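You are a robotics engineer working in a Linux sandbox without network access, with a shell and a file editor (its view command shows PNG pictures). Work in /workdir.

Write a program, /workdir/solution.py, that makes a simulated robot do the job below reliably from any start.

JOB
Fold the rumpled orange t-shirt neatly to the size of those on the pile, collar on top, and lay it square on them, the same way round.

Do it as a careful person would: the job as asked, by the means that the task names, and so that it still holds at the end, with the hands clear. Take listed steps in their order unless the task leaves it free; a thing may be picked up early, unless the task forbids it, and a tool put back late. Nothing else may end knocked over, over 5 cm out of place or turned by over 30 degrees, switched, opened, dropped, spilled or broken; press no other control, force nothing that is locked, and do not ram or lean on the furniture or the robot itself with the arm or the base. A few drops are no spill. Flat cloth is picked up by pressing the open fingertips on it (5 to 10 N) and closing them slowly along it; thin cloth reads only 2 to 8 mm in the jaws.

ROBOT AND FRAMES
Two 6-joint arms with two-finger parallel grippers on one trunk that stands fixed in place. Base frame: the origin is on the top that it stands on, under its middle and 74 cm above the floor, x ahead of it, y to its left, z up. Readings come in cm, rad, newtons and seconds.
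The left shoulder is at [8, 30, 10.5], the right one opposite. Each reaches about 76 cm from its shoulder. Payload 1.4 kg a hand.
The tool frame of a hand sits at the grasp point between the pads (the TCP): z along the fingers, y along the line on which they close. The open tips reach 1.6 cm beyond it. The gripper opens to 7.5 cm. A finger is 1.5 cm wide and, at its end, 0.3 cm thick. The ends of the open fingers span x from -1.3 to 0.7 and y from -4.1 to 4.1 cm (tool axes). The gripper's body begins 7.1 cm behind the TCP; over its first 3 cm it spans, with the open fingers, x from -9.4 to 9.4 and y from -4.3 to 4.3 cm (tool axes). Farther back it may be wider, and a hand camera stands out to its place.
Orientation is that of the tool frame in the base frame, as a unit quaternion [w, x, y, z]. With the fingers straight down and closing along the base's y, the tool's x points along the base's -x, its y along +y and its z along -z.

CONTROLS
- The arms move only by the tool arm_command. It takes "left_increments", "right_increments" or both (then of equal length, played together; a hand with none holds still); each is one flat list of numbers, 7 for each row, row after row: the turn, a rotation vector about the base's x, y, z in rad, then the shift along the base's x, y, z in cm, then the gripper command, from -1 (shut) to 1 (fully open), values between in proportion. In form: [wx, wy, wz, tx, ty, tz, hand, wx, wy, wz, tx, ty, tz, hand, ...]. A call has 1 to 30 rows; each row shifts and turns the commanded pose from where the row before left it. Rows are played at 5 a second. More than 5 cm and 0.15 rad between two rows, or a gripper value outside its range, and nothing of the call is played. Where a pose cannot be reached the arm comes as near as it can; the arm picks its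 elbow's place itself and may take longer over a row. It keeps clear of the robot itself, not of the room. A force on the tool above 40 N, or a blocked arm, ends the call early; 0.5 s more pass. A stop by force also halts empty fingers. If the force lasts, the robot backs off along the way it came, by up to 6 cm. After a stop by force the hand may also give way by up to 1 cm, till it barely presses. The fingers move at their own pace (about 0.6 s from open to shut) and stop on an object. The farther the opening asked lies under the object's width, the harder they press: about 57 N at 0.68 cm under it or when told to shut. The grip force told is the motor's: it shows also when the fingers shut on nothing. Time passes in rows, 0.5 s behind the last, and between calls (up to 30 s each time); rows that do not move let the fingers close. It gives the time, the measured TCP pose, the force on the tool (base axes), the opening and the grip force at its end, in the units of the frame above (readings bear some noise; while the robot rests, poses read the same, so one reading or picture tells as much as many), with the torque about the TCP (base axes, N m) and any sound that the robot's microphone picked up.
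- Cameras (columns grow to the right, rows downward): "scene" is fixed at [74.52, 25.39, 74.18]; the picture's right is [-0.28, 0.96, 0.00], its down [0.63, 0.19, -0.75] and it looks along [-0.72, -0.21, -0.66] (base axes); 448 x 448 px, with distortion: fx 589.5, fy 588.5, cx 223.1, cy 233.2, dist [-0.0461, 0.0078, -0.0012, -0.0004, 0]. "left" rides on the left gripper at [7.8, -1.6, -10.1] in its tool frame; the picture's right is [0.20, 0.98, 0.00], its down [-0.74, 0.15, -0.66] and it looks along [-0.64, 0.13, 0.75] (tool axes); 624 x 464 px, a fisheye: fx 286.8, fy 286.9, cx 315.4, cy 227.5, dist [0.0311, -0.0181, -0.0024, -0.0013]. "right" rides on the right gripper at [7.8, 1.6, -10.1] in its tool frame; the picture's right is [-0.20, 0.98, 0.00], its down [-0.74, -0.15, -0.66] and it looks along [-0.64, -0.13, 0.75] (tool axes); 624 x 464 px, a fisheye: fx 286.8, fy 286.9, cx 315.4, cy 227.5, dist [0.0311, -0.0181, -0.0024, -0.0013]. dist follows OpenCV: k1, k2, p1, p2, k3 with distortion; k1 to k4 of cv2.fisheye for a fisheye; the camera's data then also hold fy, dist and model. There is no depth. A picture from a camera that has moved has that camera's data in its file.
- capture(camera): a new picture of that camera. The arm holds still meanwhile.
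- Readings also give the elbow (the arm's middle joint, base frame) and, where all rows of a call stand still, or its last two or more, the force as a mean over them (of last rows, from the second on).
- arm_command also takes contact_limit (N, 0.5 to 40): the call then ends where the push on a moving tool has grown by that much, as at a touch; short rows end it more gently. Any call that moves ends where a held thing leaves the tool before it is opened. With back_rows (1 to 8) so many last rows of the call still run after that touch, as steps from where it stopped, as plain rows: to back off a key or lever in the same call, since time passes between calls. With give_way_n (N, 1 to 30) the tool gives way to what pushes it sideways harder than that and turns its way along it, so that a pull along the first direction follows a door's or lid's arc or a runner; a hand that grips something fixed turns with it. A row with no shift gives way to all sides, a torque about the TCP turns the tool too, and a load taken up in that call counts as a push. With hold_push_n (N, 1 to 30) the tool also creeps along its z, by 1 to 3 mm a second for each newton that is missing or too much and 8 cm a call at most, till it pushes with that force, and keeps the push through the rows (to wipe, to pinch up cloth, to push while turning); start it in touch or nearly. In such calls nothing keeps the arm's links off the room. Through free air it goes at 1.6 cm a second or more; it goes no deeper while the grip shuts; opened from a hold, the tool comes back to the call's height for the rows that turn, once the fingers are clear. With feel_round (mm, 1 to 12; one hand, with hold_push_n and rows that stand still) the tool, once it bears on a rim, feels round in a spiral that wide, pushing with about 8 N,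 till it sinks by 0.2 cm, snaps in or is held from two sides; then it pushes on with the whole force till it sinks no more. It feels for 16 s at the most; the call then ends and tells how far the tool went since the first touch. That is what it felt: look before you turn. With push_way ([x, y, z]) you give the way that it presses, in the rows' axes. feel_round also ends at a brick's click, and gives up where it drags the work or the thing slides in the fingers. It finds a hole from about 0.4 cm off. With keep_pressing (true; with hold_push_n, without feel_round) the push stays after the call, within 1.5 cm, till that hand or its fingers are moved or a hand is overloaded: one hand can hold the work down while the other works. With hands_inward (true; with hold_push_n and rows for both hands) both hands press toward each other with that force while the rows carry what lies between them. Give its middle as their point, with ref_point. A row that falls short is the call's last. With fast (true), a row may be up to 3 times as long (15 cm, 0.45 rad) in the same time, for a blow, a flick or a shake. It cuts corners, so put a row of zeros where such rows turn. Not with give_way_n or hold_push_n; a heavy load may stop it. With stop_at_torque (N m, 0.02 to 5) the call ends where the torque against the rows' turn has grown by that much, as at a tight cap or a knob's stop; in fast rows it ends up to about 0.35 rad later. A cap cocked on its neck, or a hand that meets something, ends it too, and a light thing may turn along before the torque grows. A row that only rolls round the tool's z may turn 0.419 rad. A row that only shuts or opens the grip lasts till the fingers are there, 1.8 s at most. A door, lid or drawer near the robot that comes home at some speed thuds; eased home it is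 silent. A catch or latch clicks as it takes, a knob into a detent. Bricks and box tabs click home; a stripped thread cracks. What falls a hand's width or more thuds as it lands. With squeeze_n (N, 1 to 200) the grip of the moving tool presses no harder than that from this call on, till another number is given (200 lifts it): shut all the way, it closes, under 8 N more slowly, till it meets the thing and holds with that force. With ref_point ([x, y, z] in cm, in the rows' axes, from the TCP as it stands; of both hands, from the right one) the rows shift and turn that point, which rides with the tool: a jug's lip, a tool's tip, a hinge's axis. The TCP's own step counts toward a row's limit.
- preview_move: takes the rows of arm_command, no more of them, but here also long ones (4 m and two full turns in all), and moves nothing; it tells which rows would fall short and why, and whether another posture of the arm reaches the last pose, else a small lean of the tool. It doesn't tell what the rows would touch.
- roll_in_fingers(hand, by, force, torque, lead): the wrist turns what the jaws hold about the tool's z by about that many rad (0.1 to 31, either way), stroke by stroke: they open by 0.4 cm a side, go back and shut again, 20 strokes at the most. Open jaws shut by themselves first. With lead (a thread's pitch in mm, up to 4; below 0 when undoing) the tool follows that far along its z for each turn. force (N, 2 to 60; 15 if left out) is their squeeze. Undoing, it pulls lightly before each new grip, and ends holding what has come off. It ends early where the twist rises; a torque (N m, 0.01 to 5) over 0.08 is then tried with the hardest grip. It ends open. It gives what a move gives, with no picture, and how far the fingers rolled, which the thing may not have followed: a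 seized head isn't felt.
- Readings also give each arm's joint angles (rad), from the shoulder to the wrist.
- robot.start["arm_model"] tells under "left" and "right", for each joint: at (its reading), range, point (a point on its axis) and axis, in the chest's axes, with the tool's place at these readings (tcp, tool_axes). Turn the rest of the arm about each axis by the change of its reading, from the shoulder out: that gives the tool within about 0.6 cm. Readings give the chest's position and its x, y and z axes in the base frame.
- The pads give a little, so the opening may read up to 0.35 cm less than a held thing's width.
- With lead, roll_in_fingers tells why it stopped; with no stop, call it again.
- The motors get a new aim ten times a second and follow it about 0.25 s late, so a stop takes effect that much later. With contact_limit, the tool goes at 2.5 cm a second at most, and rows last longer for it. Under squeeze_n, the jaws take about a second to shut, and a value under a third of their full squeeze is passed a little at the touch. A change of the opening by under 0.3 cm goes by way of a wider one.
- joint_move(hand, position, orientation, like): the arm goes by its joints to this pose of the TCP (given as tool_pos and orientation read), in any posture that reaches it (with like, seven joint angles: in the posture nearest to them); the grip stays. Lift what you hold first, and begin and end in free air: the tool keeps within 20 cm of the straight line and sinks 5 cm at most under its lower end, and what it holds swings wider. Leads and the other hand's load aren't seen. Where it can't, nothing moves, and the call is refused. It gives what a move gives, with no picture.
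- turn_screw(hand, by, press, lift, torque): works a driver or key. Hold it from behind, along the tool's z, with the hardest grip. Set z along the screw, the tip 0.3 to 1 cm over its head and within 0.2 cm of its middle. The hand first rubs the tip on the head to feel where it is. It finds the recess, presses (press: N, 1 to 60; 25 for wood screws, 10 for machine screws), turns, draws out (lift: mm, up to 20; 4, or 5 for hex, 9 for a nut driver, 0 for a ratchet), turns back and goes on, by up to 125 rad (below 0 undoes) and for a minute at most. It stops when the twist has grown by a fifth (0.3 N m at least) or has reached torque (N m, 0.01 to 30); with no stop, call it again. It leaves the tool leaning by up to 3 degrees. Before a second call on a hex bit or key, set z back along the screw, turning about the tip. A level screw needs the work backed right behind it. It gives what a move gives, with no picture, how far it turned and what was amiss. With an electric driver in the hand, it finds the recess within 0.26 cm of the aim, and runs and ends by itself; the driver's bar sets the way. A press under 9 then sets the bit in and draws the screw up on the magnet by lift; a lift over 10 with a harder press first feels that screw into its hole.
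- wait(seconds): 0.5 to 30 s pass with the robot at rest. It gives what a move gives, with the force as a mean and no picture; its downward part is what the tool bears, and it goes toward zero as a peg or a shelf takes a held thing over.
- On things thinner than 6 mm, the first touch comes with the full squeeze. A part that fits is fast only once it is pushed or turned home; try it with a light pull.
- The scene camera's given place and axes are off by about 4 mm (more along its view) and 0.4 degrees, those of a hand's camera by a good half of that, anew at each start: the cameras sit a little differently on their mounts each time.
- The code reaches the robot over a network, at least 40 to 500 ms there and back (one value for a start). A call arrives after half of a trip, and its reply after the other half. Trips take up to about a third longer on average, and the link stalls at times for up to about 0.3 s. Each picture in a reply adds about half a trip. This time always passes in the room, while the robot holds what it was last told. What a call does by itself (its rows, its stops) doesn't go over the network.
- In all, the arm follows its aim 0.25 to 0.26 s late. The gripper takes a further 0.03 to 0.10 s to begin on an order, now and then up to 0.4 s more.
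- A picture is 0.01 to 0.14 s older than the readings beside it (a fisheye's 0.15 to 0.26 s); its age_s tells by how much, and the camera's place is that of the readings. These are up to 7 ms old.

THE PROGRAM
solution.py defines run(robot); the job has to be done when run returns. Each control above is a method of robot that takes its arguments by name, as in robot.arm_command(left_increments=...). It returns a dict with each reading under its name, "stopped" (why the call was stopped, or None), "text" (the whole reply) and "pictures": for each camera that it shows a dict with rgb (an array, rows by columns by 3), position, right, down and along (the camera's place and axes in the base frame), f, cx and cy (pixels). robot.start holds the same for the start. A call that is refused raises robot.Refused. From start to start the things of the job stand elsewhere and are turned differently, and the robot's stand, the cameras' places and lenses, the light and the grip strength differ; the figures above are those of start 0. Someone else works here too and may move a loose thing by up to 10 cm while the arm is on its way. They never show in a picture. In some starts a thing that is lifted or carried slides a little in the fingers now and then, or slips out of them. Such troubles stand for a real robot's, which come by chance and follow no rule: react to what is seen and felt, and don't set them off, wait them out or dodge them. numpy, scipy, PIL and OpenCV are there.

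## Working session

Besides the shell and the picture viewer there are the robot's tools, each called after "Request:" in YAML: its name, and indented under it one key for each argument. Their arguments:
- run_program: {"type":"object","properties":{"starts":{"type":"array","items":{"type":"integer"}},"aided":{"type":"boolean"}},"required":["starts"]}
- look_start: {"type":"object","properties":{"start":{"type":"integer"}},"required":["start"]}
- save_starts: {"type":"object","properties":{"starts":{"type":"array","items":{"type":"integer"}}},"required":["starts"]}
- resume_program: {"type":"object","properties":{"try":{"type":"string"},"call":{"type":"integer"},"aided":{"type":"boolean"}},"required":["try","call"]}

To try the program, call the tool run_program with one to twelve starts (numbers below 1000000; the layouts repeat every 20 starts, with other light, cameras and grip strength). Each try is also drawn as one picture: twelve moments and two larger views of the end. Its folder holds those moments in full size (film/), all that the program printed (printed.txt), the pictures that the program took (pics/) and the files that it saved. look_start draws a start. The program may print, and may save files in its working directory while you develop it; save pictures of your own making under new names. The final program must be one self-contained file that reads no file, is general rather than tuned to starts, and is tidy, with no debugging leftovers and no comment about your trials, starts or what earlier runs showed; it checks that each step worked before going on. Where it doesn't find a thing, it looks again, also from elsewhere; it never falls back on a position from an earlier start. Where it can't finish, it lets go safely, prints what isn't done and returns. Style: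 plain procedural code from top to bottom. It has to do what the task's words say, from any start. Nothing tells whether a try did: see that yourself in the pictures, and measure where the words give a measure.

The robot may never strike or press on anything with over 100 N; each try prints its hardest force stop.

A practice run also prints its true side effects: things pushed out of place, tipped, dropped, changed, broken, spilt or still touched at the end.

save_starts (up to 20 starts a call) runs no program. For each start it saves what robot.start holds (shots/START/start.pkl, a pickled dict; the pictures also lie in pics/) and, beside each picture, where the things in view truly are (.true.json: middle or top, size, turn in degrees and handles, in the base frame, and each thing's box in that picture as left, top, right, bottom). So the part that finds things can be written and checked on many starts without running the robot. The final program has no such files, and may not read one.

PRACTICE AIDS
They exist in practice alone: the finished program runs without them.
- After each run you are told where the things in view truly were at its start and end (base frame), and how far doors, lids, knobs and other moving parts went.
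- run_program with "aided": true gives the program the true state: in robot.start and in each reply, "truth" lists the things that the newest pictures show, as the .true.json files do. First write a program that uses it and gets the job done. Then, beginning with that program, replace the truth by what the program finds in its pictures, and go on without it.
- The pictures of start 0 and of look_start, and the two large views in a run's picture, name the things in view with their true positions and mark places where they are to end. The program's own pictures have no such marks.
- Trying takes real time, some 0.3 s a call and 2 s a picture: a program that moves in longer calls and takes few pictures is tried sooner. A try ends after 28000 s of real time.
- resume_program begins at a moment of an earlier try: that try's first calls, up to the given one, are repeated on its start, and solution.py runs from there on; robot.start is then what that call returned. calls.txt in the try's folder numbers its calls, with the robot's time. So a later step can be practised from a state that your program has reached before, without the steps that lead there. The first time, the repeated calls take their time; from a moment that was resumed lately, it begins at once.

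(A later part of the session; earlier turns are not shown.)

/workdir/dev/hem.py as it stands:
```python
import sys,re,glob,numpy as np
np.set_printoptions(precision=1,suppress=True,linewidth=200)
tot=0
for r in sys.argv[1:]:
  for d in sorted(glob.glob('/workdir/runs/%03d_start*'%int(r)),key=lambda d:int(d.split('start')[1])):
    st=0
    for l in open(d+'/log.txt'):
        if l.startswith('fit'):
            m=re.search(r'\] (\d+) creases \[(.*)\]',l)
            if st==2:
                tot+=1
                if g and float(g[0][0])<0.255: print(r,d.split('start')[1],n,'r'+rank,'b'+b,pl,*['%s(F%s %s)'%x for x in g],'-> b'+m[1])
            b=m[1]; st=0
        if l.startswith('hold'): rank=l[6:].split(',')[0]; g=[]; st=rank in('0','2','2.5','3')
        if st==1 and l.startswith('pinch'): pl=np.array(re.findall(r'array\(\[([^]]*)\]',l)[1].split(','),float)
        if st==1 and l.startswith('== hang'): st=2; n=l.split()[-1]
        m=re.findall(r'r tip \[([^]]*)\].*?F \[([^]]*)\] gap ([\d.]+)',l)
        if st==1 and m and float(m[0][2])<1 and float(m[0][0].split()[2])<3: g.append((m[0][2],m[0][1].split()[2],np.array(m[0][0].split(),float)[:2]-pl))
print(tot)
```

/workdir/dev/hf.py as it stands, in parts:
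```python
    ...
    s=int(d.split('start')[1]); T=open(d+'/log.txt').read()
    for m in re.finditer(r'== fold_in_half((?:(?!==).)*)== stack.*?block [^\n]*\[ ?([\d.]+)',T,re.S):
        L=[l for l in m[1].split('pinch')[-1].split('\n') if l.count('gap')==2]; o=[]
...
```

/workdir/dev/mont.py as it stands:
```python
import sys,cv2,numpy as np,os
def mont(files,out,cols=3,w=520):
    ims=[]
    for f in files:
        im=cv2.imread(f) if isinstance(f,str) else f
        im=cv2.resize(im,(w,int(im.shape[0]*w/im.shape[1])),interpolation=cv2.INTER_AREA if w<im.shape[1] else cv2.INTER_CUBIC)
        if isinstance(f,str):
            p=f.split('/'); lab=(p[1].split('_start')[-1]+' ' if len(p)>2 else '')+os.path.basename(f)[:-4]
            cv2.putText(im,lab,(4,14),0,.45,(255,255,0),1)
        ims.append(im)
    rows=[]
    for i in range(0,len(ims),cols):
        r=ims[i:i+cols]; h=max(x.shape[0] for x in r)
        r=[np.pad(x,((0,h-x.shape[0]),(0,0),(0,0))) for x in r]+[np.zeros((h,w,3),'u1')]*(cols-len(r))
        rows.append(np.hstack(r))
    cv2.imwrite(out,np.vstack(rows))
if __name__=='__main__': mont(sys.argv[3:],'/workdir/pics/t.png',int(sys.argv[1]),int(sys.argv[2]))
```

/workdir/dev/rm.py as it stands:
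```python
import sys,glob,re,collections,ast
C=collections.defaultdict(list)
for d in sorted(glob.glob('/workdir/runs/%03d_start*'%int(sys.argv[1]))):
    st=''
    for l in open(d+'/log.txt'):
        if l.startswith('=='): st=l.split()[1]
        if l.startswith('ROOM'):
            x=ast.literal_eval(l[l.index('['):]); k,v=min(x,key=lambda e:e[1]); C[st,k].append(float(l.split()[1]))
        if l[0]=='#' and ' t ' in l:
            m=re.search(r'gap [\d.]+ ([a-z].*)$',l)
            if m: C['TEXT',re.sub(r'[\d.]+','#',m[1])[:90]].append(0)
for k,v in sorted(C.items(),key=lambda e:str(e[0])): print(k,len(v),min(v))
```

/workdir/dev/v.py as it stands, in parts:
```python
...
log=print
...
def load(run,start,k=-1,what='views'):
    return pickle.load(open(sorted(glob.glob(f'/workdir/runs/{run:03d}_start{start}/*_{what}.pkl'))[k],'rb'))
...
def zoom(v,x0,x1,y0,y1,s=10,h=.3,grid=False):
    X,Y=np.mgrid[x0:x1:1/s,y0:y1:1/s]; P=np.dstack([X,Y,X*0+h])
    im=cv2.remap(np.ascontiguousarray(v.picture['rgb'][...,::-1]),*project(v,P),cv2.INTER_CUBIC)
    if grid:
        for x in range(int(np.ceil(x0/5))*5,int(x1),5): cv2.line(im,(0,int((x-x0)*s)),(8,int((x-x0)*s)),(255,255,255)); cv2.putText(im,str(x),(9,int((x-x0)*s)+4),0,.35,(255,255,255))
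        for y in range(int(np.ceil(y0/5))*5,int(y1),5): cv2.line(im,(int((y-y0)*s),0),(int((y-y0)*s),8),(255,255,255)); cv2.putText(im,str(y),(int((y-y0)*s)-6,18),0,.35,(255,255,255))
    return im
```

View /workdir/pics/t.png

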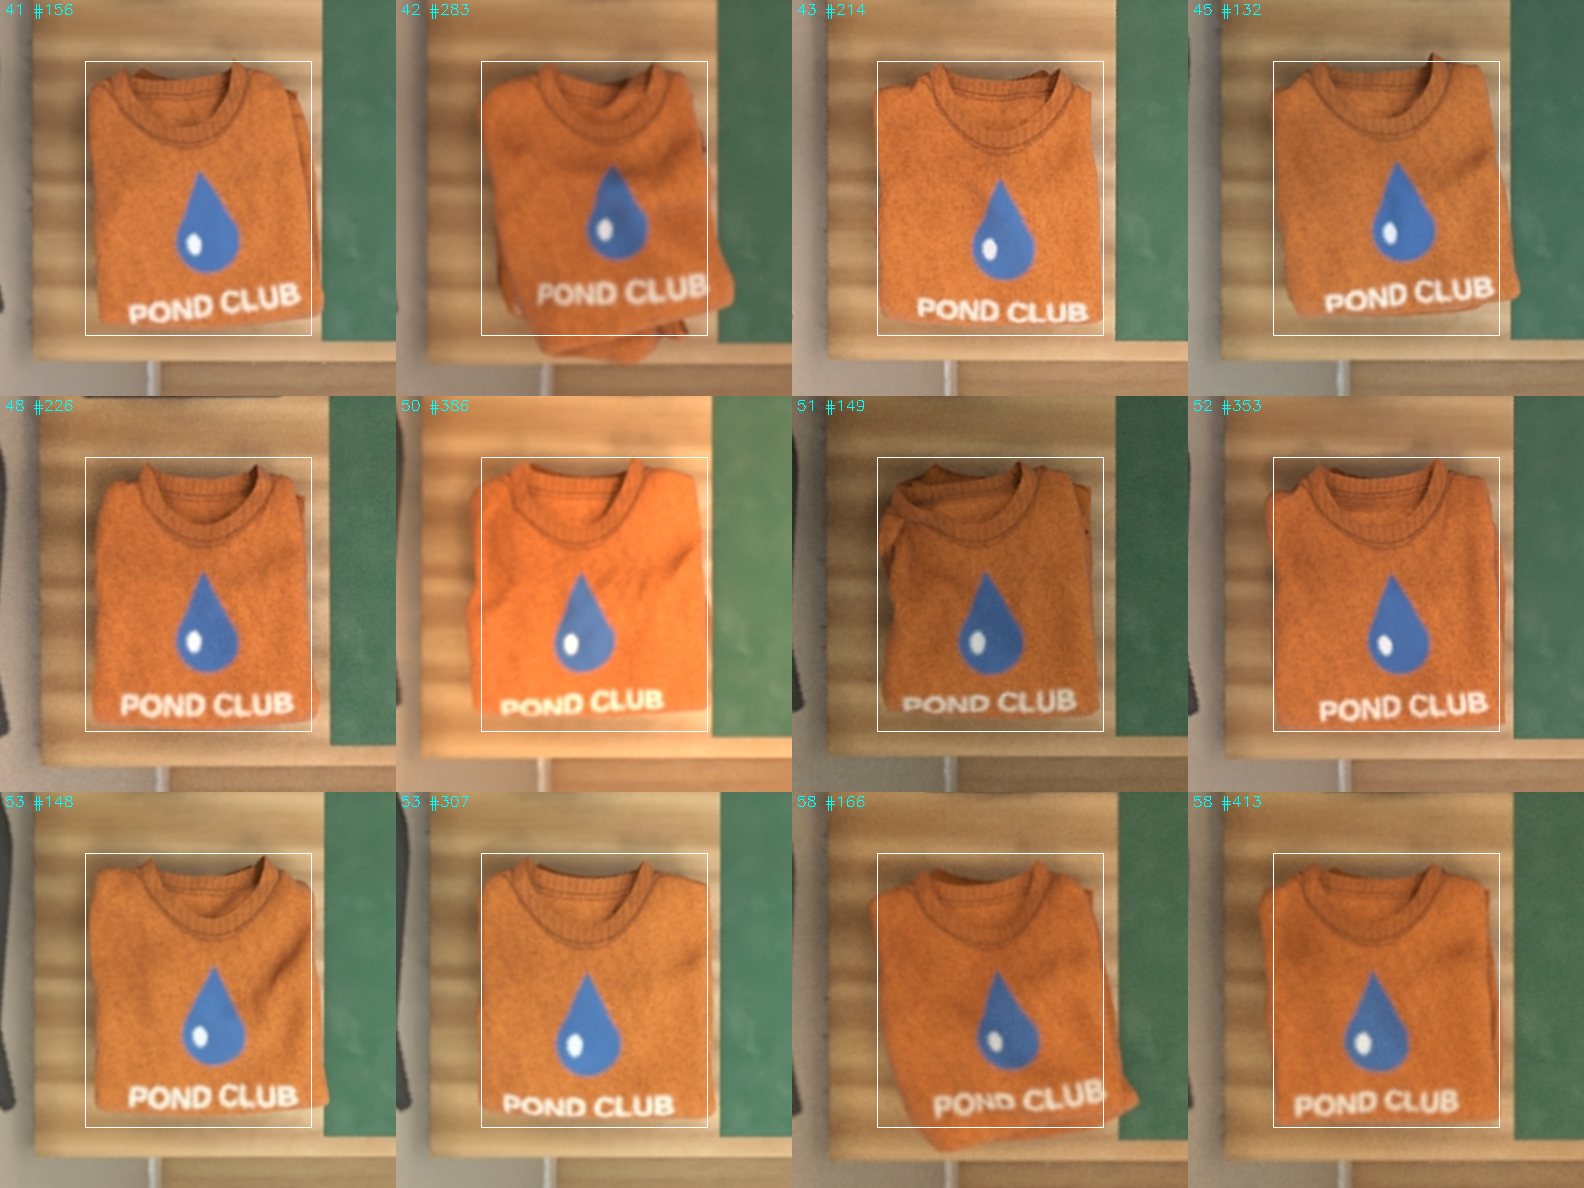

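```bash
cd /workdir; python3 dev/pk.py 039; cat dev/pk.py; cat dev/v.py
```

```text
exec(open('/workdir/dev/v.py').read())
ims=[]
for r in map(int,sys.argv[1:]):
  for d in sorted(glob.glob('/workdir/runs/%03d_start*'%r),key=lambda d:int(d.split('start')[1])):
    s=int(d.split('start')[1]); L=open(d+'/log.txt').read().split('\n')
    for i,l in enumerate(L):
        if l.startswith('== take_packet'):
            c=[x for x in L[i:] if ' cap scene' in x]
            if not c: continue
            n=int(c[0].split()[1]); views=pickle.load(open(d+'/%03d_views.pkl'%n,'rb')); b=[x for x in L[i:] if x.startswith('block')][0]
            im=zoom(views[1],10,42,-17,15,9,1.5); cv2.putText(im,f'{r} {s} #{n} '+' '.join(b.split('[')[-1].split()[:2]),(4,14),0,.45,(255,255,0)); ims.append(im)
mont(ims,'/workdir/pics/t.png',5,288)
import sys,pickle,glob,os,time
sys.path.insert(0,'/workdir/dev')
for f in ('kin','see','mot','find','job','dbg','dbg2'): exec(compile(open(f'/workdir/dev/{f}.py').read(),f'/workdir/dev/{f}.py','exec'))
log=print
from mont import mont
def load(run,start,k=-1,what='views'):
    return pickle.load(open(sorted(glob.glob(f'/workdir/runs/{run:03d}_start{start}/*_{what}.pkl'))[k],'rb'))
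def cell_of(run,start):
    e,m=load(run,start,0,'cal'); return SimpleNamespace(errors=e,mat=m,aim=dict(REST),keep_off=np.array([[28.5,-m[3]-11.5,0],[12,10,2]]),wall=-m[3]-27)
def zoom(v,x0,x1,y0,y1,s=10,h=.3,grid=False):
    X,Y=np.mgrid[x0:x1:1/s,y0:y1:1/s]; P=np.dstack([X,Y,X*0+h])
    im=cv2.remap(np.ascontiguousarray(v.picture['rgb'][...,::-1]),*project(v,P),cv2.INTER_CUBIC)
    if grid:
        for x in range(int(np.ceil(x0/5))*5,int(x1),5): cv2.line(im,(0,int((x-x0)*s)),(8,int((x-x0)*s)),(255,255,255)); cv2.putText(im,str(x),(9,int((x-x0)*s)+4),0,.35,(255,255,255))
        for y in range(int(np.ceil(y0/5))*5,int(y1),5): cv2.line(im,(int((y-y0)*s),0),(int((y-y0)*s),8),(255,255,255)); cv2.putText(im,str(y),(int((y-y0)*s)-6,18),0,.35,(255,255,255))
    return im
```

View /workdir/pics/t.png

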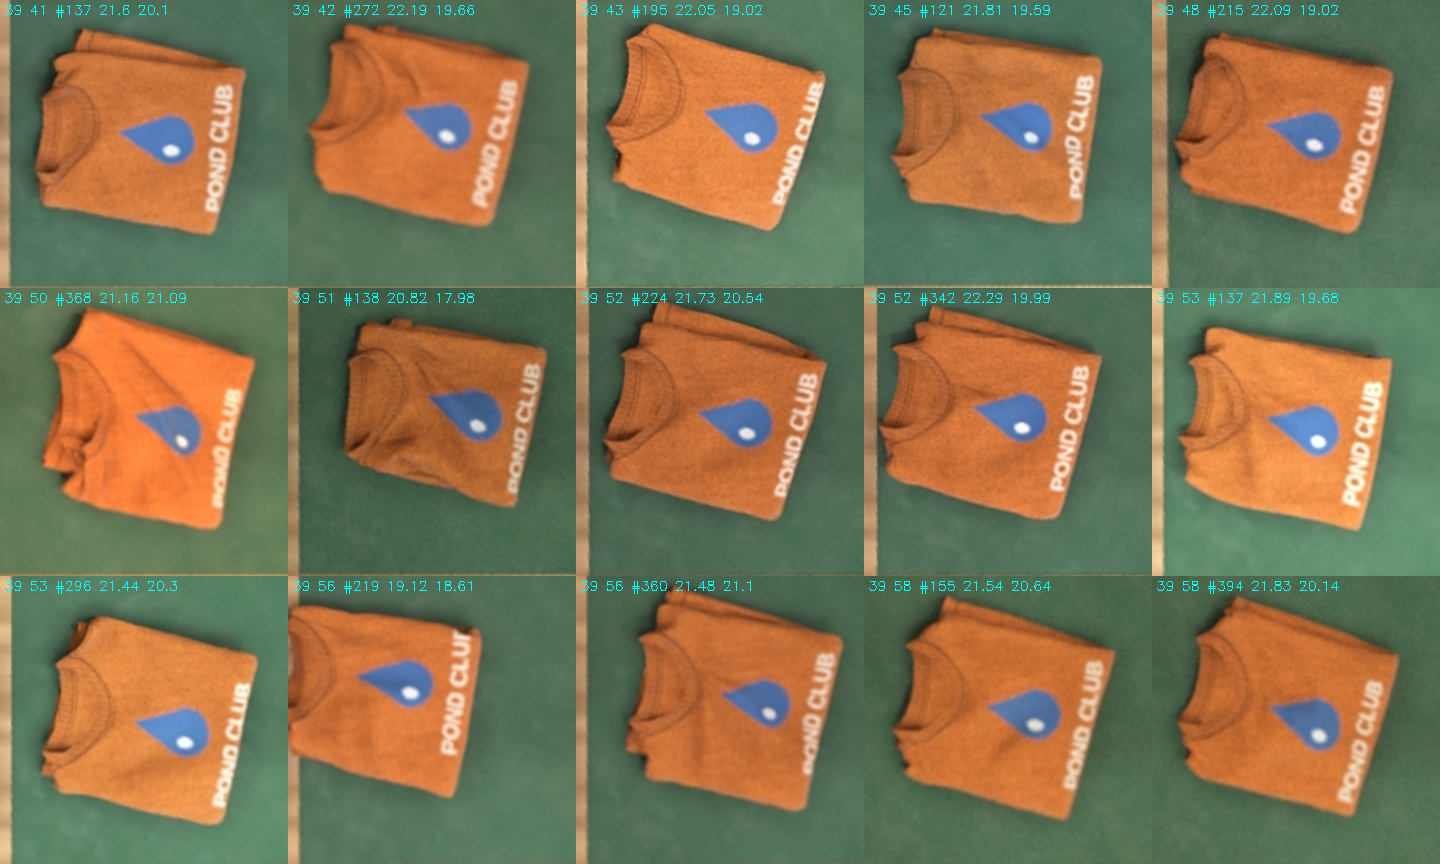

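```bash
cd /workdir; cat dev/find.py
```

```text
# ---------------------------------------------------------------- finding the shirt

HALF_PATTERN = np.array([[16, 0], [16, 26.3], [20.1, 25.2], [24.6, 33.2], [14.2, 39.3], [6.6, 42.2], [5.3, 43.4]])
PATTERN = np.vstack([HALF_PATTERN, [0, 42.2], HALF_PATTERN[::-1] * [-1, 1]])
PATTERN_MIDDLE = np.array([0.0, 22.0])
BADGE = np.array([0.0, 28.5])


def on_mat(cell, points, margin):
    return np.all([points @ toward(cell.mat[4] + 90 * side) < cell.mat[side] - margin for side in range(4)], axis=0)


def largest(mask):
    labels = ndi.label(mask)[0]
    return labels == 1 + np.argmax(np.bincount(labels.ravel(), minlength=2)[1:])


def area(mask):
    return mask.sum() / SCALE ** 2


def distances(mask):
    """How far (cm) each place lies outside a mask; negative inside."""
    return np.where(mask, 0.5 - ndi.distance_transform_edt(mask), ndi.distance_transform_edt(~mask) - 0.5) / SCALE


def border(mask):
    contours = cv2.findContours(mask.astype(np.uint8), cv2.RETR_EXTERNAL, cv2.CHAIN_APPROX_NONE)[0]
    return CORNER + max(contours, key=len)[:, 0, ::-1] / SCALE


def hull(mask):
    return cv2.fillConvexPoly(mask.astype(np.uint8), cv2.convexHull(cv2.findNonZero(mask.astype(np.uint8))), 1) > 0


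def silhouette(cell, views, height=0.3):
    """The cloth on the mat: its mask, where the views tell anything, its outline and the print that shows."""
    tops = [from_above(view, height) for view in views]
    vote = sum(top.sharp ** 2 * top.seen * (1.0 * (top.warm | top.blue) - 1.5 * top.mat) for top in tops)
    vote = vote * on_mat(cell, GRID, 0.6)
    mask = ndi.binary_fill_holes(largest(morph(morph(vote > 0, cv2.MORPH_OPEN, 0.4), cv2.MORPH_CLOSE, 0.6)))
    if area(mask) < 12:
        return None
    mask = ndi.binary_fill_holes(mask | hull(mask) & morph(mask, cv2.MORPH_DILATE, 2.5) & (vote >= 0))
    known = morph(vote != 0, cv2.MORPH_CLOSE, 0.6) | mask
    rim = border(mask)
    inner, pale = morph(mask, cv2.MORPH_ERODE, 1.0), []
    for top in tops:
        cloth = inner & ndi.binary_fill_holes(top.warm | top.blue)
        if cloth.any():
            pale.append(cloth & (top.glow < np.median(top.glow[cloth]) - 0.35))
    return SimpleNamespace(mask=mask, known=known, outside=distances(mask), middle=GRID[mask].mean(0),
                           rim=rim[sample(morph(known, cv2.MORPH_ERODE, 0.6), rim) > 0.5],
                           badge=GRID[mask & morph(np.any([top.blue for top in tops], axis=0), cv2.MORPH_OPEN, 0.4)],
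                           printed=max(map(area, pale), default=0), tops=tops)


def pattern_distances():
    cut = np.zeros((400, 400), np.uint8)
    cv2.fillPoly(cut, [np.round(16 * ((PATTERN - PATTERN_MIDDLE) * SCALE + 200)[:, ::-1]).astype(np.int32)], 1, shift=4)
    return distances(cut > 0) + 0.5 / SCALE


PATTERN_DISTANCES = pattern_distances()
PATTERN_RIM = np.vstack([np.linspace(a, b, int(np.linalg.norm(b - a) / 1.5) + 1, endpoint=False)
                         for a, b in zip(PATTERN, np.roll(PATTERN, -1, 0))])


def warp(lie):
    """A lie tells how the shirt lies: its middle, its turn, its fold's heading and offset, its shear and stretch."""
    return spin("z", lie[2])[:2, :2] @ [[1 + lie[6] / 100, lie[5] / 100], [lie[5] / 100, 1 + lie[7] / 100]]


def past_fold(lie, points):
    return points @ toward(lie[3]) - lie[4]


def mirrored(lie, points):
    return points - 2 * past_fold(lie, points)[..., None] * toward(lie[3])


def unfolded(lie, marks):
    return lie[:2] + (np.asarray(marks, float) - PATTERN_MIDDLE) @ warp(lie).T


def on_table(lie, marks):
    points = unfolded(lie, marks)
    return np.where(past_fold(lie, points)[..., None] > 0, mirrored(lie, points), points)


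def in_pattern(lie, points):
    return (points - lie[:2]) @ np.linalg.inv(warp(lie)).T + PATTERN_MIDDLE


def off_pattern(lie, points):
    pixels = (in_pattern(lie, np.atleast_2d(points)) - PATTERN_MIDDLE) * SCALE + 200
    return ndi.map_coordinates(PATTERN_DISTANCES, np.moveaxis(pixels, -1, 0), order=1, mode="nearest")


def off_shirt(lie, points):
    return np.maximum(np.minimum(off_pattern(lie, points), off_pattern(lie, mirrored(lie, points))),
                      past_fold(lie, points))


def straight_edges(cloth):
    """Heading and offset of the longest straight pieces of the outline that have nearly all cloth behind them."""
    found, inside = [], GRID[::5, ::5][cloth.mask[::5, ::5]]
    for way in np.arange(-180, 180, 2.0):
        offsets = np.percentile(inside @ toward(way), 92) + np.arange(0, 8, 0.3)
        counts = (abs(cloth.rim @ toward(way) - offsets[:, None]) < 0.6).sum(1)
        found.append((counts.max() * (1.5 - 0.5 * toward(way)[0]), way, offsets[counts.argmax()]))
    edges = []
    for _, way, offset in sorted(found, reverse=True):
        if all(abs(wrap(way - other)) > 20 for other, _ in edges):
            edges.append((way, offset))
    return edges[:3]


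def rough_lies(cloth):
    """The lies, with one of the outline's straight edges for a fold, that cover the cloth best."""
    table = np.stack(np.mgrid[-35:85, -70:85], -1).astype(float)
    stamp = np.stack(np.mgrid[-30:31, -30:31], -1).astype(float)
    lies = []
    for edge in straight_edges(cloth):
        fold, found = np.r_[0, 0, 0, edge], []
        past = past_fold(fold, table) > 0
        points = np.where(past[..., None], mirrored(fold, table), table)
        worth = sample(cloth.mask, points) * np.where(past, 0.3, 1) - 2 * sample(cloth.known & ~cloth.mask, points)
        for turn in range(0, 360, 10):
            shape = off_pattern(np.r_[0, 0, turn, np.zeros(5)], stamp) < 0
            score = cv2.matchTemplate(worth.astype(np.float32), shape.astype(np.float32), cv2.TM_CCORR)
            place = table[np.unravel_index(score.argmax(), score.shape)] + 30
            found.append((score.max(), np.r_[place, turn, edge, 0, 0, 0]))
        peaks = [own for i, own in enumerate(found) if own[0] >= max(found[i - 1][0], found[(i + 1) % 36][0])]
        lies += [lie for _, lie in sorted(peaks, key=lambda peak: -peak[0])[:5]]
    return lies


def fit_shirt(cloth):
    """The lie of a smooth shirt with one fold that matches the silhouette best, and the places that differ."""
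    bare = -distances(cloth.known & ~cloth.mask)

    def misses(lie):
        return np.r_[off_shirt(lie, cloth.rim[::5]), np.maximum(sample(bare, on_table(lie, PATTERN_RIM)), 0),
                     np.repeat(lie[5:] * [0.1, 0.2, 0.2], 4)]

    def differing(lie):
        return morph(cloth.known & ((off_shirt(lie, GRID) < 0) != cloth.mask), cv2.MORPH_OPEN, 0.2)

    def badness(lie):
        astray = np.linalg.norm(cloth.badge - on_table(lie, BADGE), axis=1) > 7
        return area(differing(lie)) + 10 * area(astray)

    lie = min((least_squares(misses, lie, loss="cauchy", f_scale=1.0, ftol=1e-3, diff_step=None, max_nfev=40).x
               for lie in rough_lies(cloth)), key=badness)
    return lie, badness(lie)


def block(mask, near):
    """The rectangle that a folded shirt fills. Its way, toward the collar, lies within 45 degrees of near."""
    rim, points = border(mask), GRID[mask]

    def crispness(turn):
        counts = [np.histogram((rim - rim.mean(0)) @ toward(own), 600, (-30, 30))[0] for own in (turn, turn + 90)]
        return (ndi.gaussian_filter1d(np.array(counts, float), 3) ** 2).sum()

    turn = max(near + np.arange(-44.75, 45, 0.5), key=crispness)
    axes = np.array([toward(turn), toward(turn + 90)])
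    low, high = np.percentile(points @ axes.T, [2, 98], axis=0)
    middle, size = (low + high) / 2 @ axes, (high - low) / 0.96
    return SimpleNamespace(mask=mask, middle=middle, way=axes[0], side=axes[1], length=size[0], width=size[1],
                           filled=area(mask) / size.prod(), jut=(abs((rim - middle) @ axes.T) - size / 2).max())


def in_block(shape, points):
    return (points - shape.middle) @ np.transpose([shape.way, shape.side])


def creased(top, shape):
    """The area of the shadows that creases cast on a folded shirt, leaving out its edges, collar and print."""
    plain = morph(top.orange, cv2.MORPH_ERODE, 0.4) & (distances(shape.mask) < -2.2)
    plain &= in_block(shape, GRID)[..., 0] < shape.length / 2 - 8.5
    plain &= ~morph(top.glow < np.median(top.glow[shape.mask]) - 0.35, cv2.MORPH_DILATE, 0.4)
    light = np.log(top.rgb[..., 0] + 5.0) * plain
    near, around = (ndi.gaussian_filter(light, blur) / (ndi.gaussian_filter(1.0 * plain, blur) + 1e-9)
                    for blur in (0.3 * SCALE, 1.2 * SCALE))
    return area(plain & (around - near > 0.09))


def find_collar(top, shape, badge):
    """Where in a folded shirt the dark curved seam of the collar comes nearest to the print, or None."""
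    light = np.log(top.rgb[..., 0] + 5.0)
    dark = ndi.gaussian_filter(light, 0.7 * SCALE) - ndi.gaussian_filter(light, 0.25 * SCALE)
    places = in_block(shape, badge) + np.mgrid[6.8:8.5:0.2, -3:3.1:0.2].reshape(2, -1).T
    seams = [(toward(np.linspace(125, 235, 23)).T + [1, 0]) * [6, wide] for wide in (5.4, 6.0)]
    points = shape.middle + (places[:, None, None] + seams) @ [shape.way, shape.side]
    scores = np.clip(sample(dark, points) / 0.02, -1, 1).mean(2).max(1)
    return places[scores.argmax()] if scores.max() > 0.85 else None


def pile_height(cell, views):
    """The height at which the views agree on where the blue print beside the mat lies."""
    heights, tracks = np.arange(0, 12, 0.05), []
    for view in views:
        top = from_above(view, 3.0)
        blue = ndi.binary_fill_holes(largest(top.blue & ~on_mat(cell, GRID, 0)))
        if area(blue) > 8 and top.warm[abs(distances(blue) - 2) < 0.3].mean() > 0.4:
            sight = at(GRID[blue].mean(0), 3.0) - view.origin
            tracks.append(view.origin + np.outer(heights - view.origin[2], sight / sight[2]))
    if len(tracks) >= 2:
        scatter = np.minimum(np.linalg.norm(tracks - np.median(tracks, axis=0), axis=2), 2).mean(0)
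        if scatter.min() < 1.2:
            return heights[scatter.argmin()]
    raise Trouble("the pile is not to be seen")


def pile_in(cell, view, height):
    """The top of the pile beside the mat, or None where the view does not show it."""
    top = from_above(view, height - 0.5)
    labels = ndi.label(morph(top.orange, cv2.MORPH_OPEN, 0.4))[0]
    mask = hull(labels == np.argmax(np.bincount(labels[~on_mat(cell, GRID, 0) & (labels > 0)], minlength=1)))
    if not 200 < area(mask) < 650 or area(mask & top.blue) < 8:
        return None
    mask = hull(mask | top.pale & morph(mask, cv2.MORPH_DILATE, 1.6))
    badge = GRID[mask & top.blue].mean(0)
    pile = block(mask, heading(GRID[mask].mean(0) - badge))
    pile.top, pile.badge, pile.seen = height, badge, top
    return pile
```

```bash
cd /workdir; cat > dev/st.py <<'E'
exec(open('/workdir/dev/v.py').read())
ims=[]
for r in map(int,sys.argv[1:]):
  for d in sorted(glob.glob('/workdir/runs/%03d_start*'%r),key=lambda d:int(d.split('start')[1])):
    s=int(d.split('start')[1]); L=open(d+'/log.txt').read().split('\n')
    for i,l in enumerate(L):
        if l.startswith('== fold_in_half'):
            c=[x for x in L[i:] if ' cap scene' in x]
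            if not c: continue
            n=int(c[0].split()[1]); views=pickle.load(open(d+'/%03d_views.pkl'%n,'rb')); b=[x for x in L[i:] if x.startswith('block')][0]
            im=zoom(views[0],8,44,-17,37,6,.5); cv2.putText(im,f'{r} {s} #{n} '+' '.join(b.split('[')[-1].split()[:2]),(4,14),0,.45,(255,255,0)); ims.append(im)
mont(ims,'/workdir/pics/t.png',5,324)
E
python3 dev/st.py 39 31; cat dev/mont.py
```

```text
import sys,cv2,numpy as np,os
def mont(files,out,cols=3,w=520):
    ims=[]
    for f in files:
        im=cv2.imread(f) if isinstance(f,str) else f
        im=cv2.resize(im,(w,int(im.shape[0]*w/im.shape[1])),interpolation=cv2.INTER_AREA if w<im.shape[1] else cv2.INTER_CUBIC)
        if isinstance(f,str):
            p=f.split('/'); lab=(p[1].split('_start')[-1]+' ' if len(p)>2 else '')+os.path.basename(f)[:-4]
            cv2.putText(im,lab,(4,14),0,.45,(255,255,0),1)
        ims.append(im)
    rows=[]
    for i in range(0,len(ims),cols):
        r=ims[i:i+cols]; h=max(x.shape[0] for x in r)
        r=[np.pad(x,((0,h-x.shape[0]),(0,0),(0,0))) for x in r]+[np.zeros((h,w,3),'u1')]*(cols-len(r))
        rows.append(np.hstack(r))
    cv2.imwrite(out,np.vstack(rows))
if __name__=='__main__': mont(sys.argv[3:],'/workdir/pics/t.png',int(sys.argv[1]),int(sys.argv[2]))
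```

View /workdir/pics/t.png

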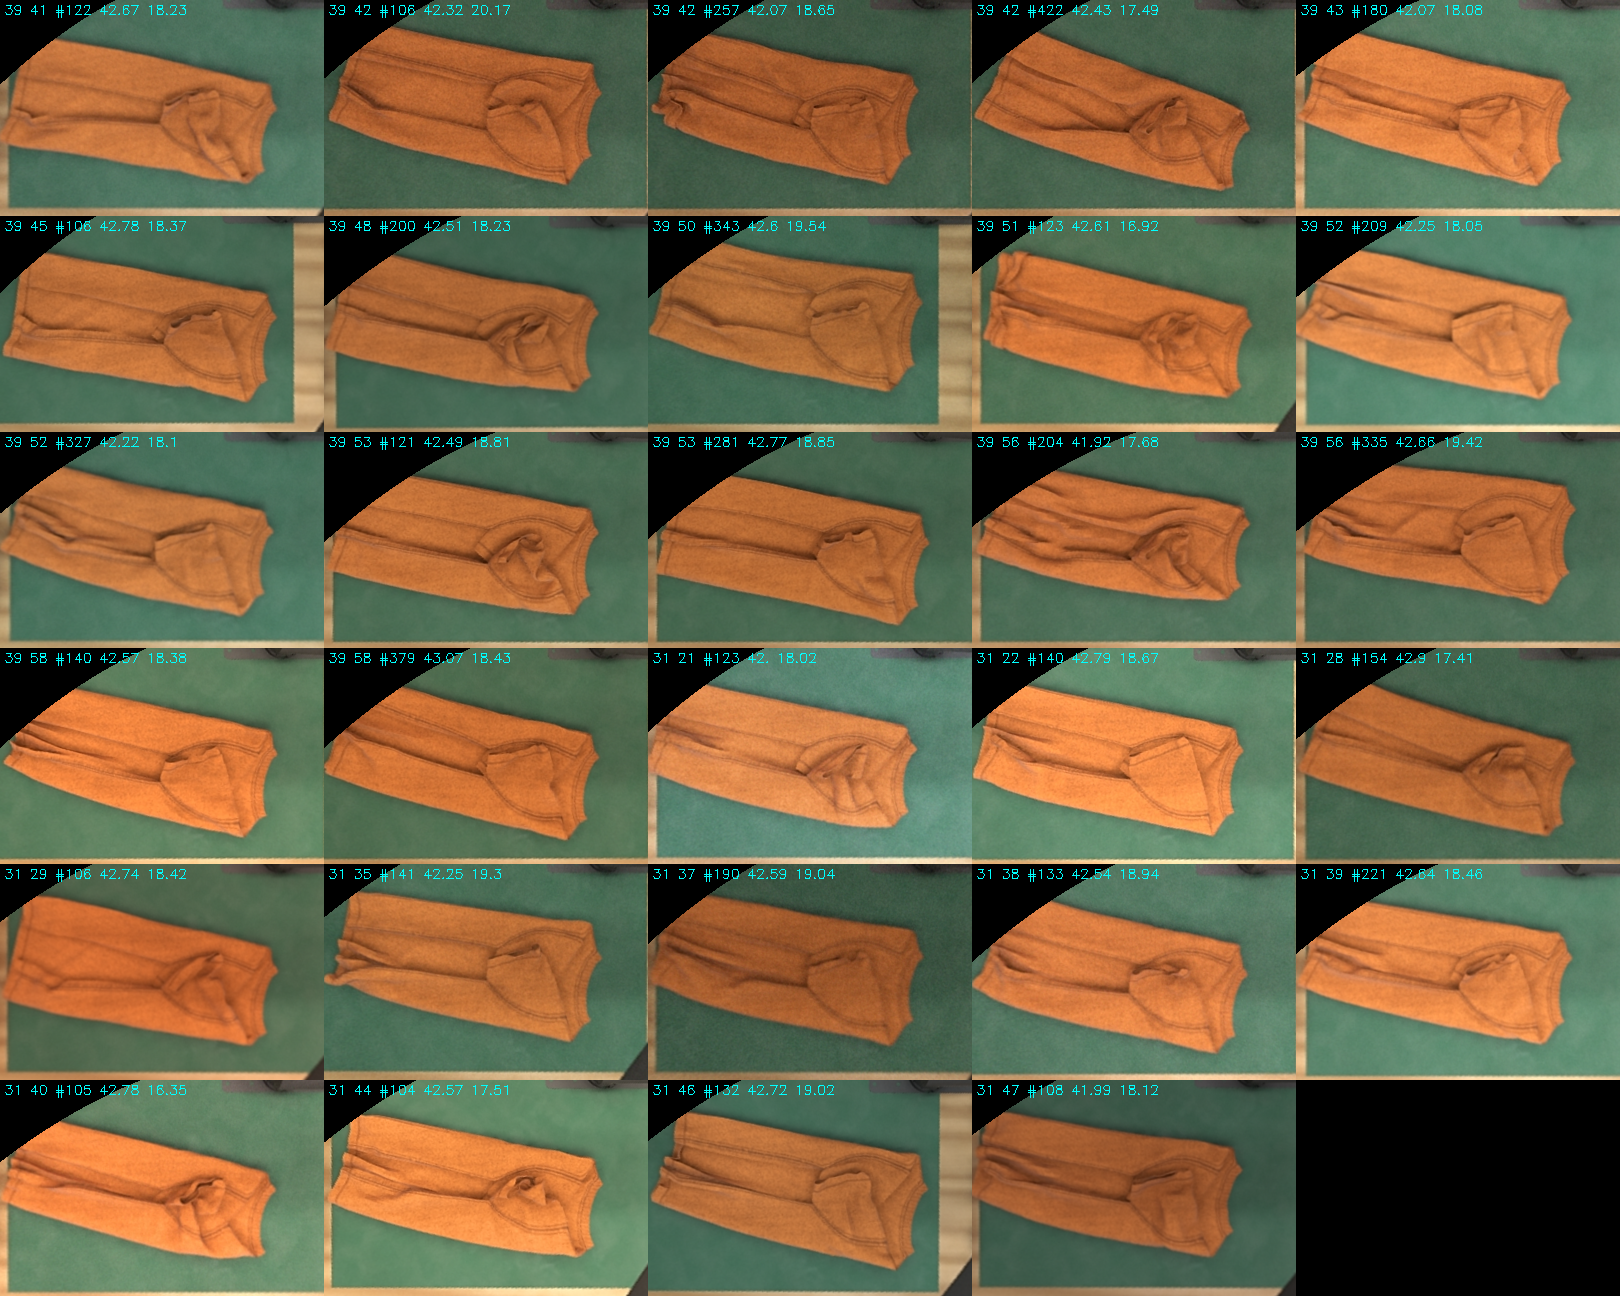

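```bash
cd /workdir; cat dev/lg.sh; dev/lg.sh 39 51 123 133 200; echo; dev/lg.sh 39 58 155 162 200; echo; dev/lg.sh 39 42 272 279 200; echo;  dev/lg.sh 39 42 106 110 260; echo; dev/lg.sh 39 52 47 52 300; ls runs/039_start58/film | head -20; ls runs/039_start58 | tail -5
```

```text
# run start from to
f=/workdir/runs/$(printf %03d $1)_start$2/log.txt
awk -v a=$3 -v b=$4 '/^# /{n=$2} n>=a&&n<=b' $f | grep -v "cap [lr]" | sed "s/real [0-9]*//; s/  */ /g; s/tip //g; s/'//g; s/(the readings.*//; s/\[ /[/g; s/rows //; s/centre.*top_z/z/" | cut -c1-${5:-200}
# 123 cap scene {z: 3.8, own_corners: [[25.3, -11.5, 2.6], [19.9, -11.9, 1.8], [35.5, 15.6, 1.3], [26.0, 20.6, 1.2]], lies_open: 0.47, neck: [31.2, 27.2, 0.2]}
cloth 715 printed 0.0
block [26.31 6.99] 76.75 [42.61 16.92 0.99 1.11]
pinch [array([36.6, 25.8]), array([24.8, 27.6])] [[-58.0, 20.0, 0.0], [43.0, 36.0, 0.0]] 0.18
# 124 t 326.2 18 | l [38.7 29. 9.5] [-58 21 0] err [0.1 -0.5 0.5] F [0 -1 1] gap 3.52 | r [22.5 23.5 9.3] [42 37 2] err [-0.3 -0.3 0.3] F [-1 -4 -2] gap 3.52
ROOM -1.0 [((31, 6), -1.0), ((31, 6), 0.2), ((30, 5), 0.7), ((30, 5), 0.7)]
# 125 t 330.7 12 | l [36.9 25.4 0.2] [-58 21 0] err [0.3 -0.4 1.6] F [0 1 10] gap 0.24 | r [25.5 29.2 1.2] [40 42 2] err [0.6 1.5 3.6] F [-2 -6 4] gap 0.3
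# 126 t 332.8 6 | l [37.3 29.1 1.4] [-58 20 0] err [-0.3 -0.4 -0.1] F [-5 0 -1] gap 0.24 | r [25.9 32.1 2.4] [47 47 4] err [-0.2 -0.2 0.9] F [-2 -3 0] gap 0.3
# 127 t 338.6 22 | l [28.2 -8.9 2.5] [-61 16 12] err [-0.4 0.2 0.7] F [-2 3 1] gap 0.24 | r [17.2 -6.2 2.2] [9 39 10] err [0.2 0.1 0.4] F [2 1 2] gap 0.28
# 128 t 340.0 3 | l [28.4 -9.8 2.2] [-61 17 13] err [0.1 0.2 0.2] F [-2 4 0] gap 2.0 | r [16.5 -7.5 1.8] [8 38 8] err [-0.2 -0.1 -0.2] F [1 -3 1] gap 2.0
# 129 t 342.7 8 | l [28.2 -13. 9.6] [-63 19 12] err [0.5 -0. 0.1] F [1 -3 2] gap 4.0 | r [15.7 -10.4 9.1] [0 39 0] err [-0.3 -0.1 -0.4] F [1 -2 -3] gap 3.96
# 130 t 347.4 20 | l [30. 17.6 38.9] [72 -21 -48] err [0.2 -0.3 0.1] F [1 -2 2] gap 0.4 | r [21. -8. 36.6] [-39 1 46] err [-0.1 0.2 -0.4] F [-1 1 -3] gap 0.3
block [27.99 -27.8 ] 179.69103511993 [22.49 18.41 0.99 0.44]
pile 3.35 [32.35 -27.75]
# 132 t 348.8 1 | l [30. 17.6 38.9] [72 -21 -48] err [0.2 -0.3 0.1] F [2 0 3] gap 0.4 | r [21. -8. 36.7] [-39 1 46] err [-0.1 0.2 -0.3] F [-1 2 -2] gap 0.3
# 133 t 351.8 11 | r [28.6 -30.6 32.9] [-116 -20 42] err [-0.4 0.2 0. ] F [0 2 3] gap 0.3

# 155 cap scene {z: 3.7, own_corners: [[24.6, -12.4, 1.3], [18.0, -9.0, 0.5], [28.5, -6.4, 1.4], [22.3, -2.0, 0.5]], lies_open: 0.28, neck: [22.3, -11.9, 1.4]}
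cloth 426 printed 48.8
block [24.53 -2.19] -106.75 [21.54 20.64 0.99 0.76]
pinch [array([17.96, -4.95]), array([28.64, -8.05])] [[-107.0, 5.0, 28.0], [73.0, 5.0, 28.0]] 0.0
# 156 t 384.1 24 | l [13.6 -1.9 10.1] [-106 6 7] err [-0.1 -0.3 0.7] F [0 0 2] gap 6.79 | r [32.9 -11.7 10.1] [72 6 7] err [0. -0.3 0.6] F [2 1 2] gap 6.74
# 157 t 389.1 19 | l [18.4 -6.6 0.5] [-107 7 31] err [0.4 -1.5 2.4] F [-2 -1 9] gap 0.62 | r [29.1 -8.2 0.8] [72 6 27] err [0.5 -0.2 2.6] F [0 -2 12] gap 0.62
== stack 157
# 158 t 392.1 11 | l [19.1 -1.6 22.6] [-107 5 31] err [-0. -0.5 -0.7] F [0 0 -1] gap 0.62 | r [29.7 -4.3 22.7] [73 21 -7] err [-0.1 -0.1 -0.7] F [1 -1 -3] gap 0.48
# 159 t 397.5 20 | l [40.2 -25.5 23.8] [-179 -1 58] err [-0.3 0.1 0.4] F [-2 1 0] gap 0.62 | r [40. -36.6 23.4] [0 25 1] err [-0.4 0.1 0.1] F [-3 1 -2] gap 0.46
# 160 t 403.6 22 | l [24.7 -27.3 6.1] [179 -1 25] err [0.5 -0.7 1.8] F [-2 8 -1] gap 0.62 | r [24.5 -38. 5. ] [0 1 7] err [0.3 -0.3 0.6] F [1 0 4] gap 0.46
# 161 t 404.8 3 | l [24.6 -26.1 5.5] [179 -1 25] err [0.3 -1.1 0.9] F [2 -6 4] gap 2.99 | r [24.1 -39.1 4.8] [0 0 4] err [-0.1 0. 0.3] F [-1 1 0] gap 3.04
# 162 t 407.4 8 | l [24.1 -22. 12.7] [179 0 23] err [-0.2 -0.4 0.7] F [-3 8 -4] gap 5.04 | r [23.8 -42.6 11.7] [5 -3 -6] err [-0.2 0. -0.3] F [-2 -1 -3] gap 5.01
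== check_pile 162

# 272 cap scene {z: 3.9, own_corners: [[23.6, -10.0, 1.1], [15.8, -8.3, 0.7], [29.4, -5.2, 2.3], [21.4, -4.7, 0.5]], lies_open: 0.27, neck: [20.0, -12.3, 0.7]}
cloth 418 printed 63.92
block [23.58 -2.8 ] -104.25 [22.19 19.66 0.99 0.31]
pinch [array([17.6 , -6.21]), array([27. , -8.79])] [[-104.0, 5.0, 28.0], [76.0, 5.0, 28.0]] 0.0
# 273 t 705.8 24 | l [12.9 -1.8 9.7] [-103 6 7] err [0.2 -0.3 0.3] F [0 2 0] gap 6.82 | r [31.8 -13.8 9.7] [75 6 7] err [-0.2 -0.3 0.3] F [0 0 2] gap 6.8
# 274 t 710.2 19 | l [18.4 -7.5 0.3] [-105 7 31] err [0.8 -1.2 2.3] F [-3 -2 9] gap 0.81 | r [27.3 -9. 0.7] [74 6 27] err [0.3 -0.3 2.5] F [0 -2 13] gap 0.77
== stack 274
# 275 t 713.5 11 | l [18.7 -2.8 23. ] [-105 8 32] err [0.1 -0.5 -0.9] F [2 3 -5] gap 0.79 | r [27.9 -5.3 22.9] [76 22 -10] err [-0.1 -0.3 -1.1] F [0 -1 -2] gap 0.66
# 276 t 718.8 20 | l [40.4 -26.6 23.6] [-180 0 59] err [-0.1 -0.2 -0.3] F [2 -2 1] gap 0.77 | r [40.1 -36.8 23.8] [-1 26 2] err [-0. -0.6 -0.2] F [-3 2 -4] gap 0.64
# 277 t 724.7 23 | l [24.3 -28.4 5.1] [179 1 28] err [0.8 -0.9 0.8] F [2 -8 4] gap 0.77 | r [23.7 -37.7 4.6] [-1 1 10] err [0.5 -0.4 0.3] F [2 -1 7] gap 0.64
# 278 t 726.0 3 | l [24.1 -27.3 5.1] [179 1 28] err [0.5 -1.3 0.6] F [2 -8 3] gap 3.04 | r [23.4 -38.7 4.5] [0 0 7] err [0.2 0. 0. ] F [1 1 2] gap 2.97
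# 279 t 728.7 8 | l [23.7 -22.9 12. ] [178 2 26] err [0. -0.4 0. ] F [-2 7 -2] gap 4.95 | r [23. -42.4 11.3] [5 -3 -3] err [-0.1 -0.2 -0.7] F [-2 0 -2] gap 5.04
== check_pile 279

# 106 cap scene {z: 3.1, own_corners: [[21.9, -13.3, 1.4], [16.1, -11.8, 1.4], [30.5, 18.0, 1.2], [25.0, 18.6, 2.3]], lies_open: 0.55, neck: [28.7, 27.0, 0.2]}
cloth 848 printed 1.4
block [24.82 6.56] 78.25 [42.32 20.17 0.99 0.95]
pinch [array([37.4, 23.4]), array([21.2, 27. ])] [[-57.0, 21.0, -0.0], [61.0, 30.0, 0.0]] 0.28
# 107 t 254.5 17 | l [39.1 26.3 9.7] [-56 24 1] err [-0. -0.1 0.7] F [1 1 2] gap 3.54 | r [19.1 23.3 8.9] [62 34 4] err [-0.4 -0.6 -0. ] F [-2 -9 -3] gap 3.5
ROOM -1.2 [((31, 6), -1.2), ((31, 6), 0.1)]
# 108 t 259.6 12 | l [37.6 22.9 -0. ] [-57 23 0] err [0.2 -0.4 1.4] F [-3 0 10] gap 0.26 | r [22.3 28.6 1.2] [60 36 0] err [1.1 1.5 3.4] F [1 0 7] gap 0.15
# 109 t 261.8 6 | l [37.8 25.7 1.3] [-57 21 -1] err [-0.5 -1.3 -0.2] F [3 1 1] gap 0.24 | r [22.2 30.5 1.9] [64 40 4] err [-0.4 -1.1 0.5] F [0 6 0] gap 0.0 stopped in row 6 (right hand): the held thing left the tool; the commanded pose is now the measured one
TROUBLE Setback: stopped in row 6 (right hand): the held thing left the tool; the commanded pose is now the measured one
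== put_down 109
# 110 t 263.1 3 | l [37.7 25.6 1.1] [-57 21 -1] err [-0.1 -0.1 -0.4] F [0 1 -1] gap 3.96 | r [22.1 30.3 1.8] [64 39 4] err [-0.1 -0.2 -0.3] F [1 2 -1] gap 3.96

# 48 cap scene {z: 2.7, own_corners: [[41.9, 25.0, 0.7], [42.3, -5.4, 1.1], [11.2, -13.7, 1.0], [19.0, 23.9, 0.9]], lies_open: 0.69, neck: [21.3, 2.8, 1.9]}
cloth 1058 printed 0.12
fit [22.13 8.31 91.62 173.73 -10.96 -4.39 0.44 -1.41] 24 creases [29.54 -5.4 ]
hold (None, None, None)
== shake_out 48
== trail 48
# 49 t 82.5 7 | r [33.9 -27.3 24.7] [-34 22 14] err [-0.3 0.4 0.4] F [2 0 4] gap 0.35
pinch [array([12.2, -14.2])] [[-30.0, 0.0, 0.0]] 0.0
# 50 t 84.8 8 | l [33.3 36.3 24.5] [45 21 -12] err [-0.1 -0.3 0.6] F [1 0 3] gap 0.32
ROOM -1.5 [((11, 19), -0.1), ((11, 19), -1.5)]
# 51 t 88.8 18 | l [19. -11.4 11.4] [-22 6 -6] err [6.8 2.9 2.3] F [-3 6 -2] gap 3.5 left hand out of reach, approached as far as the arm can: row 17 (row 17: the arm would meet the other arm; short by 3.2 cm and 0.052 rad)
TROUBLE Setback: a move fell short
== put_down 51
# 52 t 92.5 15 | l [29.8 17.7 38.7] [67 -15 -49] err [0.1 -0.2 0.1] F [1 -1 2] gap 0.21 | r [22.8 -9.2 39.2] [-42 -15 50] err [0.6 -0.4 -0.6] F [0 -1 -1] gap 0.35
00_0s.png
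01_48s.png
02_125s.png
03_193s.png
04_336s.png
05_468s.png
06_557s.png
07_620s.png
08_769s.png
09_881s.png
10_1049s.png
11_1110s.png
film.png
log.txt
pics
printed.txt
solution.py
```

```bash
cd /workdir; python3 dev/rm.py 039 | cut -c1-200 | tail -30; python3 dev/hem.py 39 | tail -12 | cut -c1-200; cat dev/dbg.py
```

```text
('TEXT', 'left hand out of reach, approached as far as the arm can: row # (row #: the arm would meet') 1 0
('TEXT', 'stopped in row # (left hand): the held thing left the tool; the commanded pose is now the ') 3 0
('TEXT', 'stopped in row # (right hand): the held thing left the tool; the commanded pose is now the') 3 0
('fold_in_half', (30, 5)) 1 0.5
('fold_in_half', (31, 6)) 15 -1.3
('hang_and_lay', (22, 1)) 47 0.3
('spread', (21, 11)) 1 0.6
('trail', (11, 19)) 2 -1.5
('trail', (25, 8)) 3 -1.6
('tug', (31, 6)) 2 -1.1
39 41 92 r0 b9 [ 28.6 -14.6] 0.22(F7 [ 0.3 -0.1]) 0.6(F12 [ 0.5 -0.2]) -> b9
39 42 76 r0 b35 [ 29.8 -11. ] 0.22(F12 [0.2 0.2]) 0.26(F15 [0.2 0. ]) -> b7


# ---------------------------------------------------------------- practice only
import time as _time, pickle as _pickle
np.set_printoptions(precision=2, suppress=True, linewidth=220)
DBG = SimpleNamespace(n=0, truth=None, t0=_time.time(), k=0)
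def log(*a):
    with open('log.txt', 'a') as f: print(*a, file=f)
def shirt():
    return DBG.truth
def _truth(r):
    for x in r.get('truth') or []:
        if x['name'] == 'orange t-shirt': DBG.truth = x; return {k: x[k] for k in x if k not in ('name', 'box')}
class Spy:
    def __init__(self, robot):
        self.robot = robot; self.start = robot.start; self.Refused = robot.Refused; _truth(robot.start); self.cell = None
    def __getattr__(self, k):
        def f(**kw):
            DBG.n += 1; r = getattr(self.robot, k)(**kw); log('#', DBG.n, k, r['text'][:300].replace('\n', ' ') if k == 'preview_move' else ''); return r
        return f
    def capture(self, camera):
        DBG.n += 1; r = self.robot.capture(camera=camera); log('#', DBG.n, 'cap', camera, _truth(r) or ''); return r
    def arm_command(self, **kw):
        DBG.n += 1; r = self.robot.arm_command(**kw); s = ''
        for h in HANDS:
            if h + '_increments' in kw:
                rows = np.reshape(kw[h + '_increments'], (-1, 7)); want = chain(h, self.cell.aim[h])[0][-1] + rows[:, 3:6].sum(0)
                q = joints_for(h, r[h + '_tool_pos'], matrix(r[h + '_orientation']))
                s += f" | {h[0]} tip {tip_pose(self.cell, h, q)[0].round(1)} {tip_pose(self.cell, h, q)[1].round().astype(int)} err {(r[h + '_tool_pos'] - want).round(1)} F {np.round(r[h + '_ft_force']).astype(int)} gap {r[h + '_finger_gap']}"
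        extra = [l for l in r['text'].split('\n') if not l.startswith(('left_', 'right_', 'chest', 'clock', 'left joints', 'right joints', 'stops so', 'hardest'))]
        log('#', DBG.n, 't', r['clock'], 'real', round(_time.time() - DBG.t0), 'rows', len(rows), s, *extra)
        return r
def dump(name, obj):
    _pickle.dump(obj, open(f'{DBG.n:03d}_{name}.pkl', 'wb'))
def show(name, rgb):
    cv2.imwrite(f'{DBG.n:03d}_{name}.jpg', np.ascontiguousarray(rgb[..., ::-1]), [cv2.IMWRITE_JPEG_QUALITY, 93])Traceback (most recent call last):
  File "/workdir/dev/hem.py", line 15, in <module>
    if st==1 and l.startswith('pinch'): pl=np.array(re.findall(r'array\(\[([^]]*)\]',l)[1].split(','),float)
                                                    ~~~~~~~~~~~~~~~~~~~~~~~~~~~~~~~~~~~^^^
IndexError: list index out of range
```

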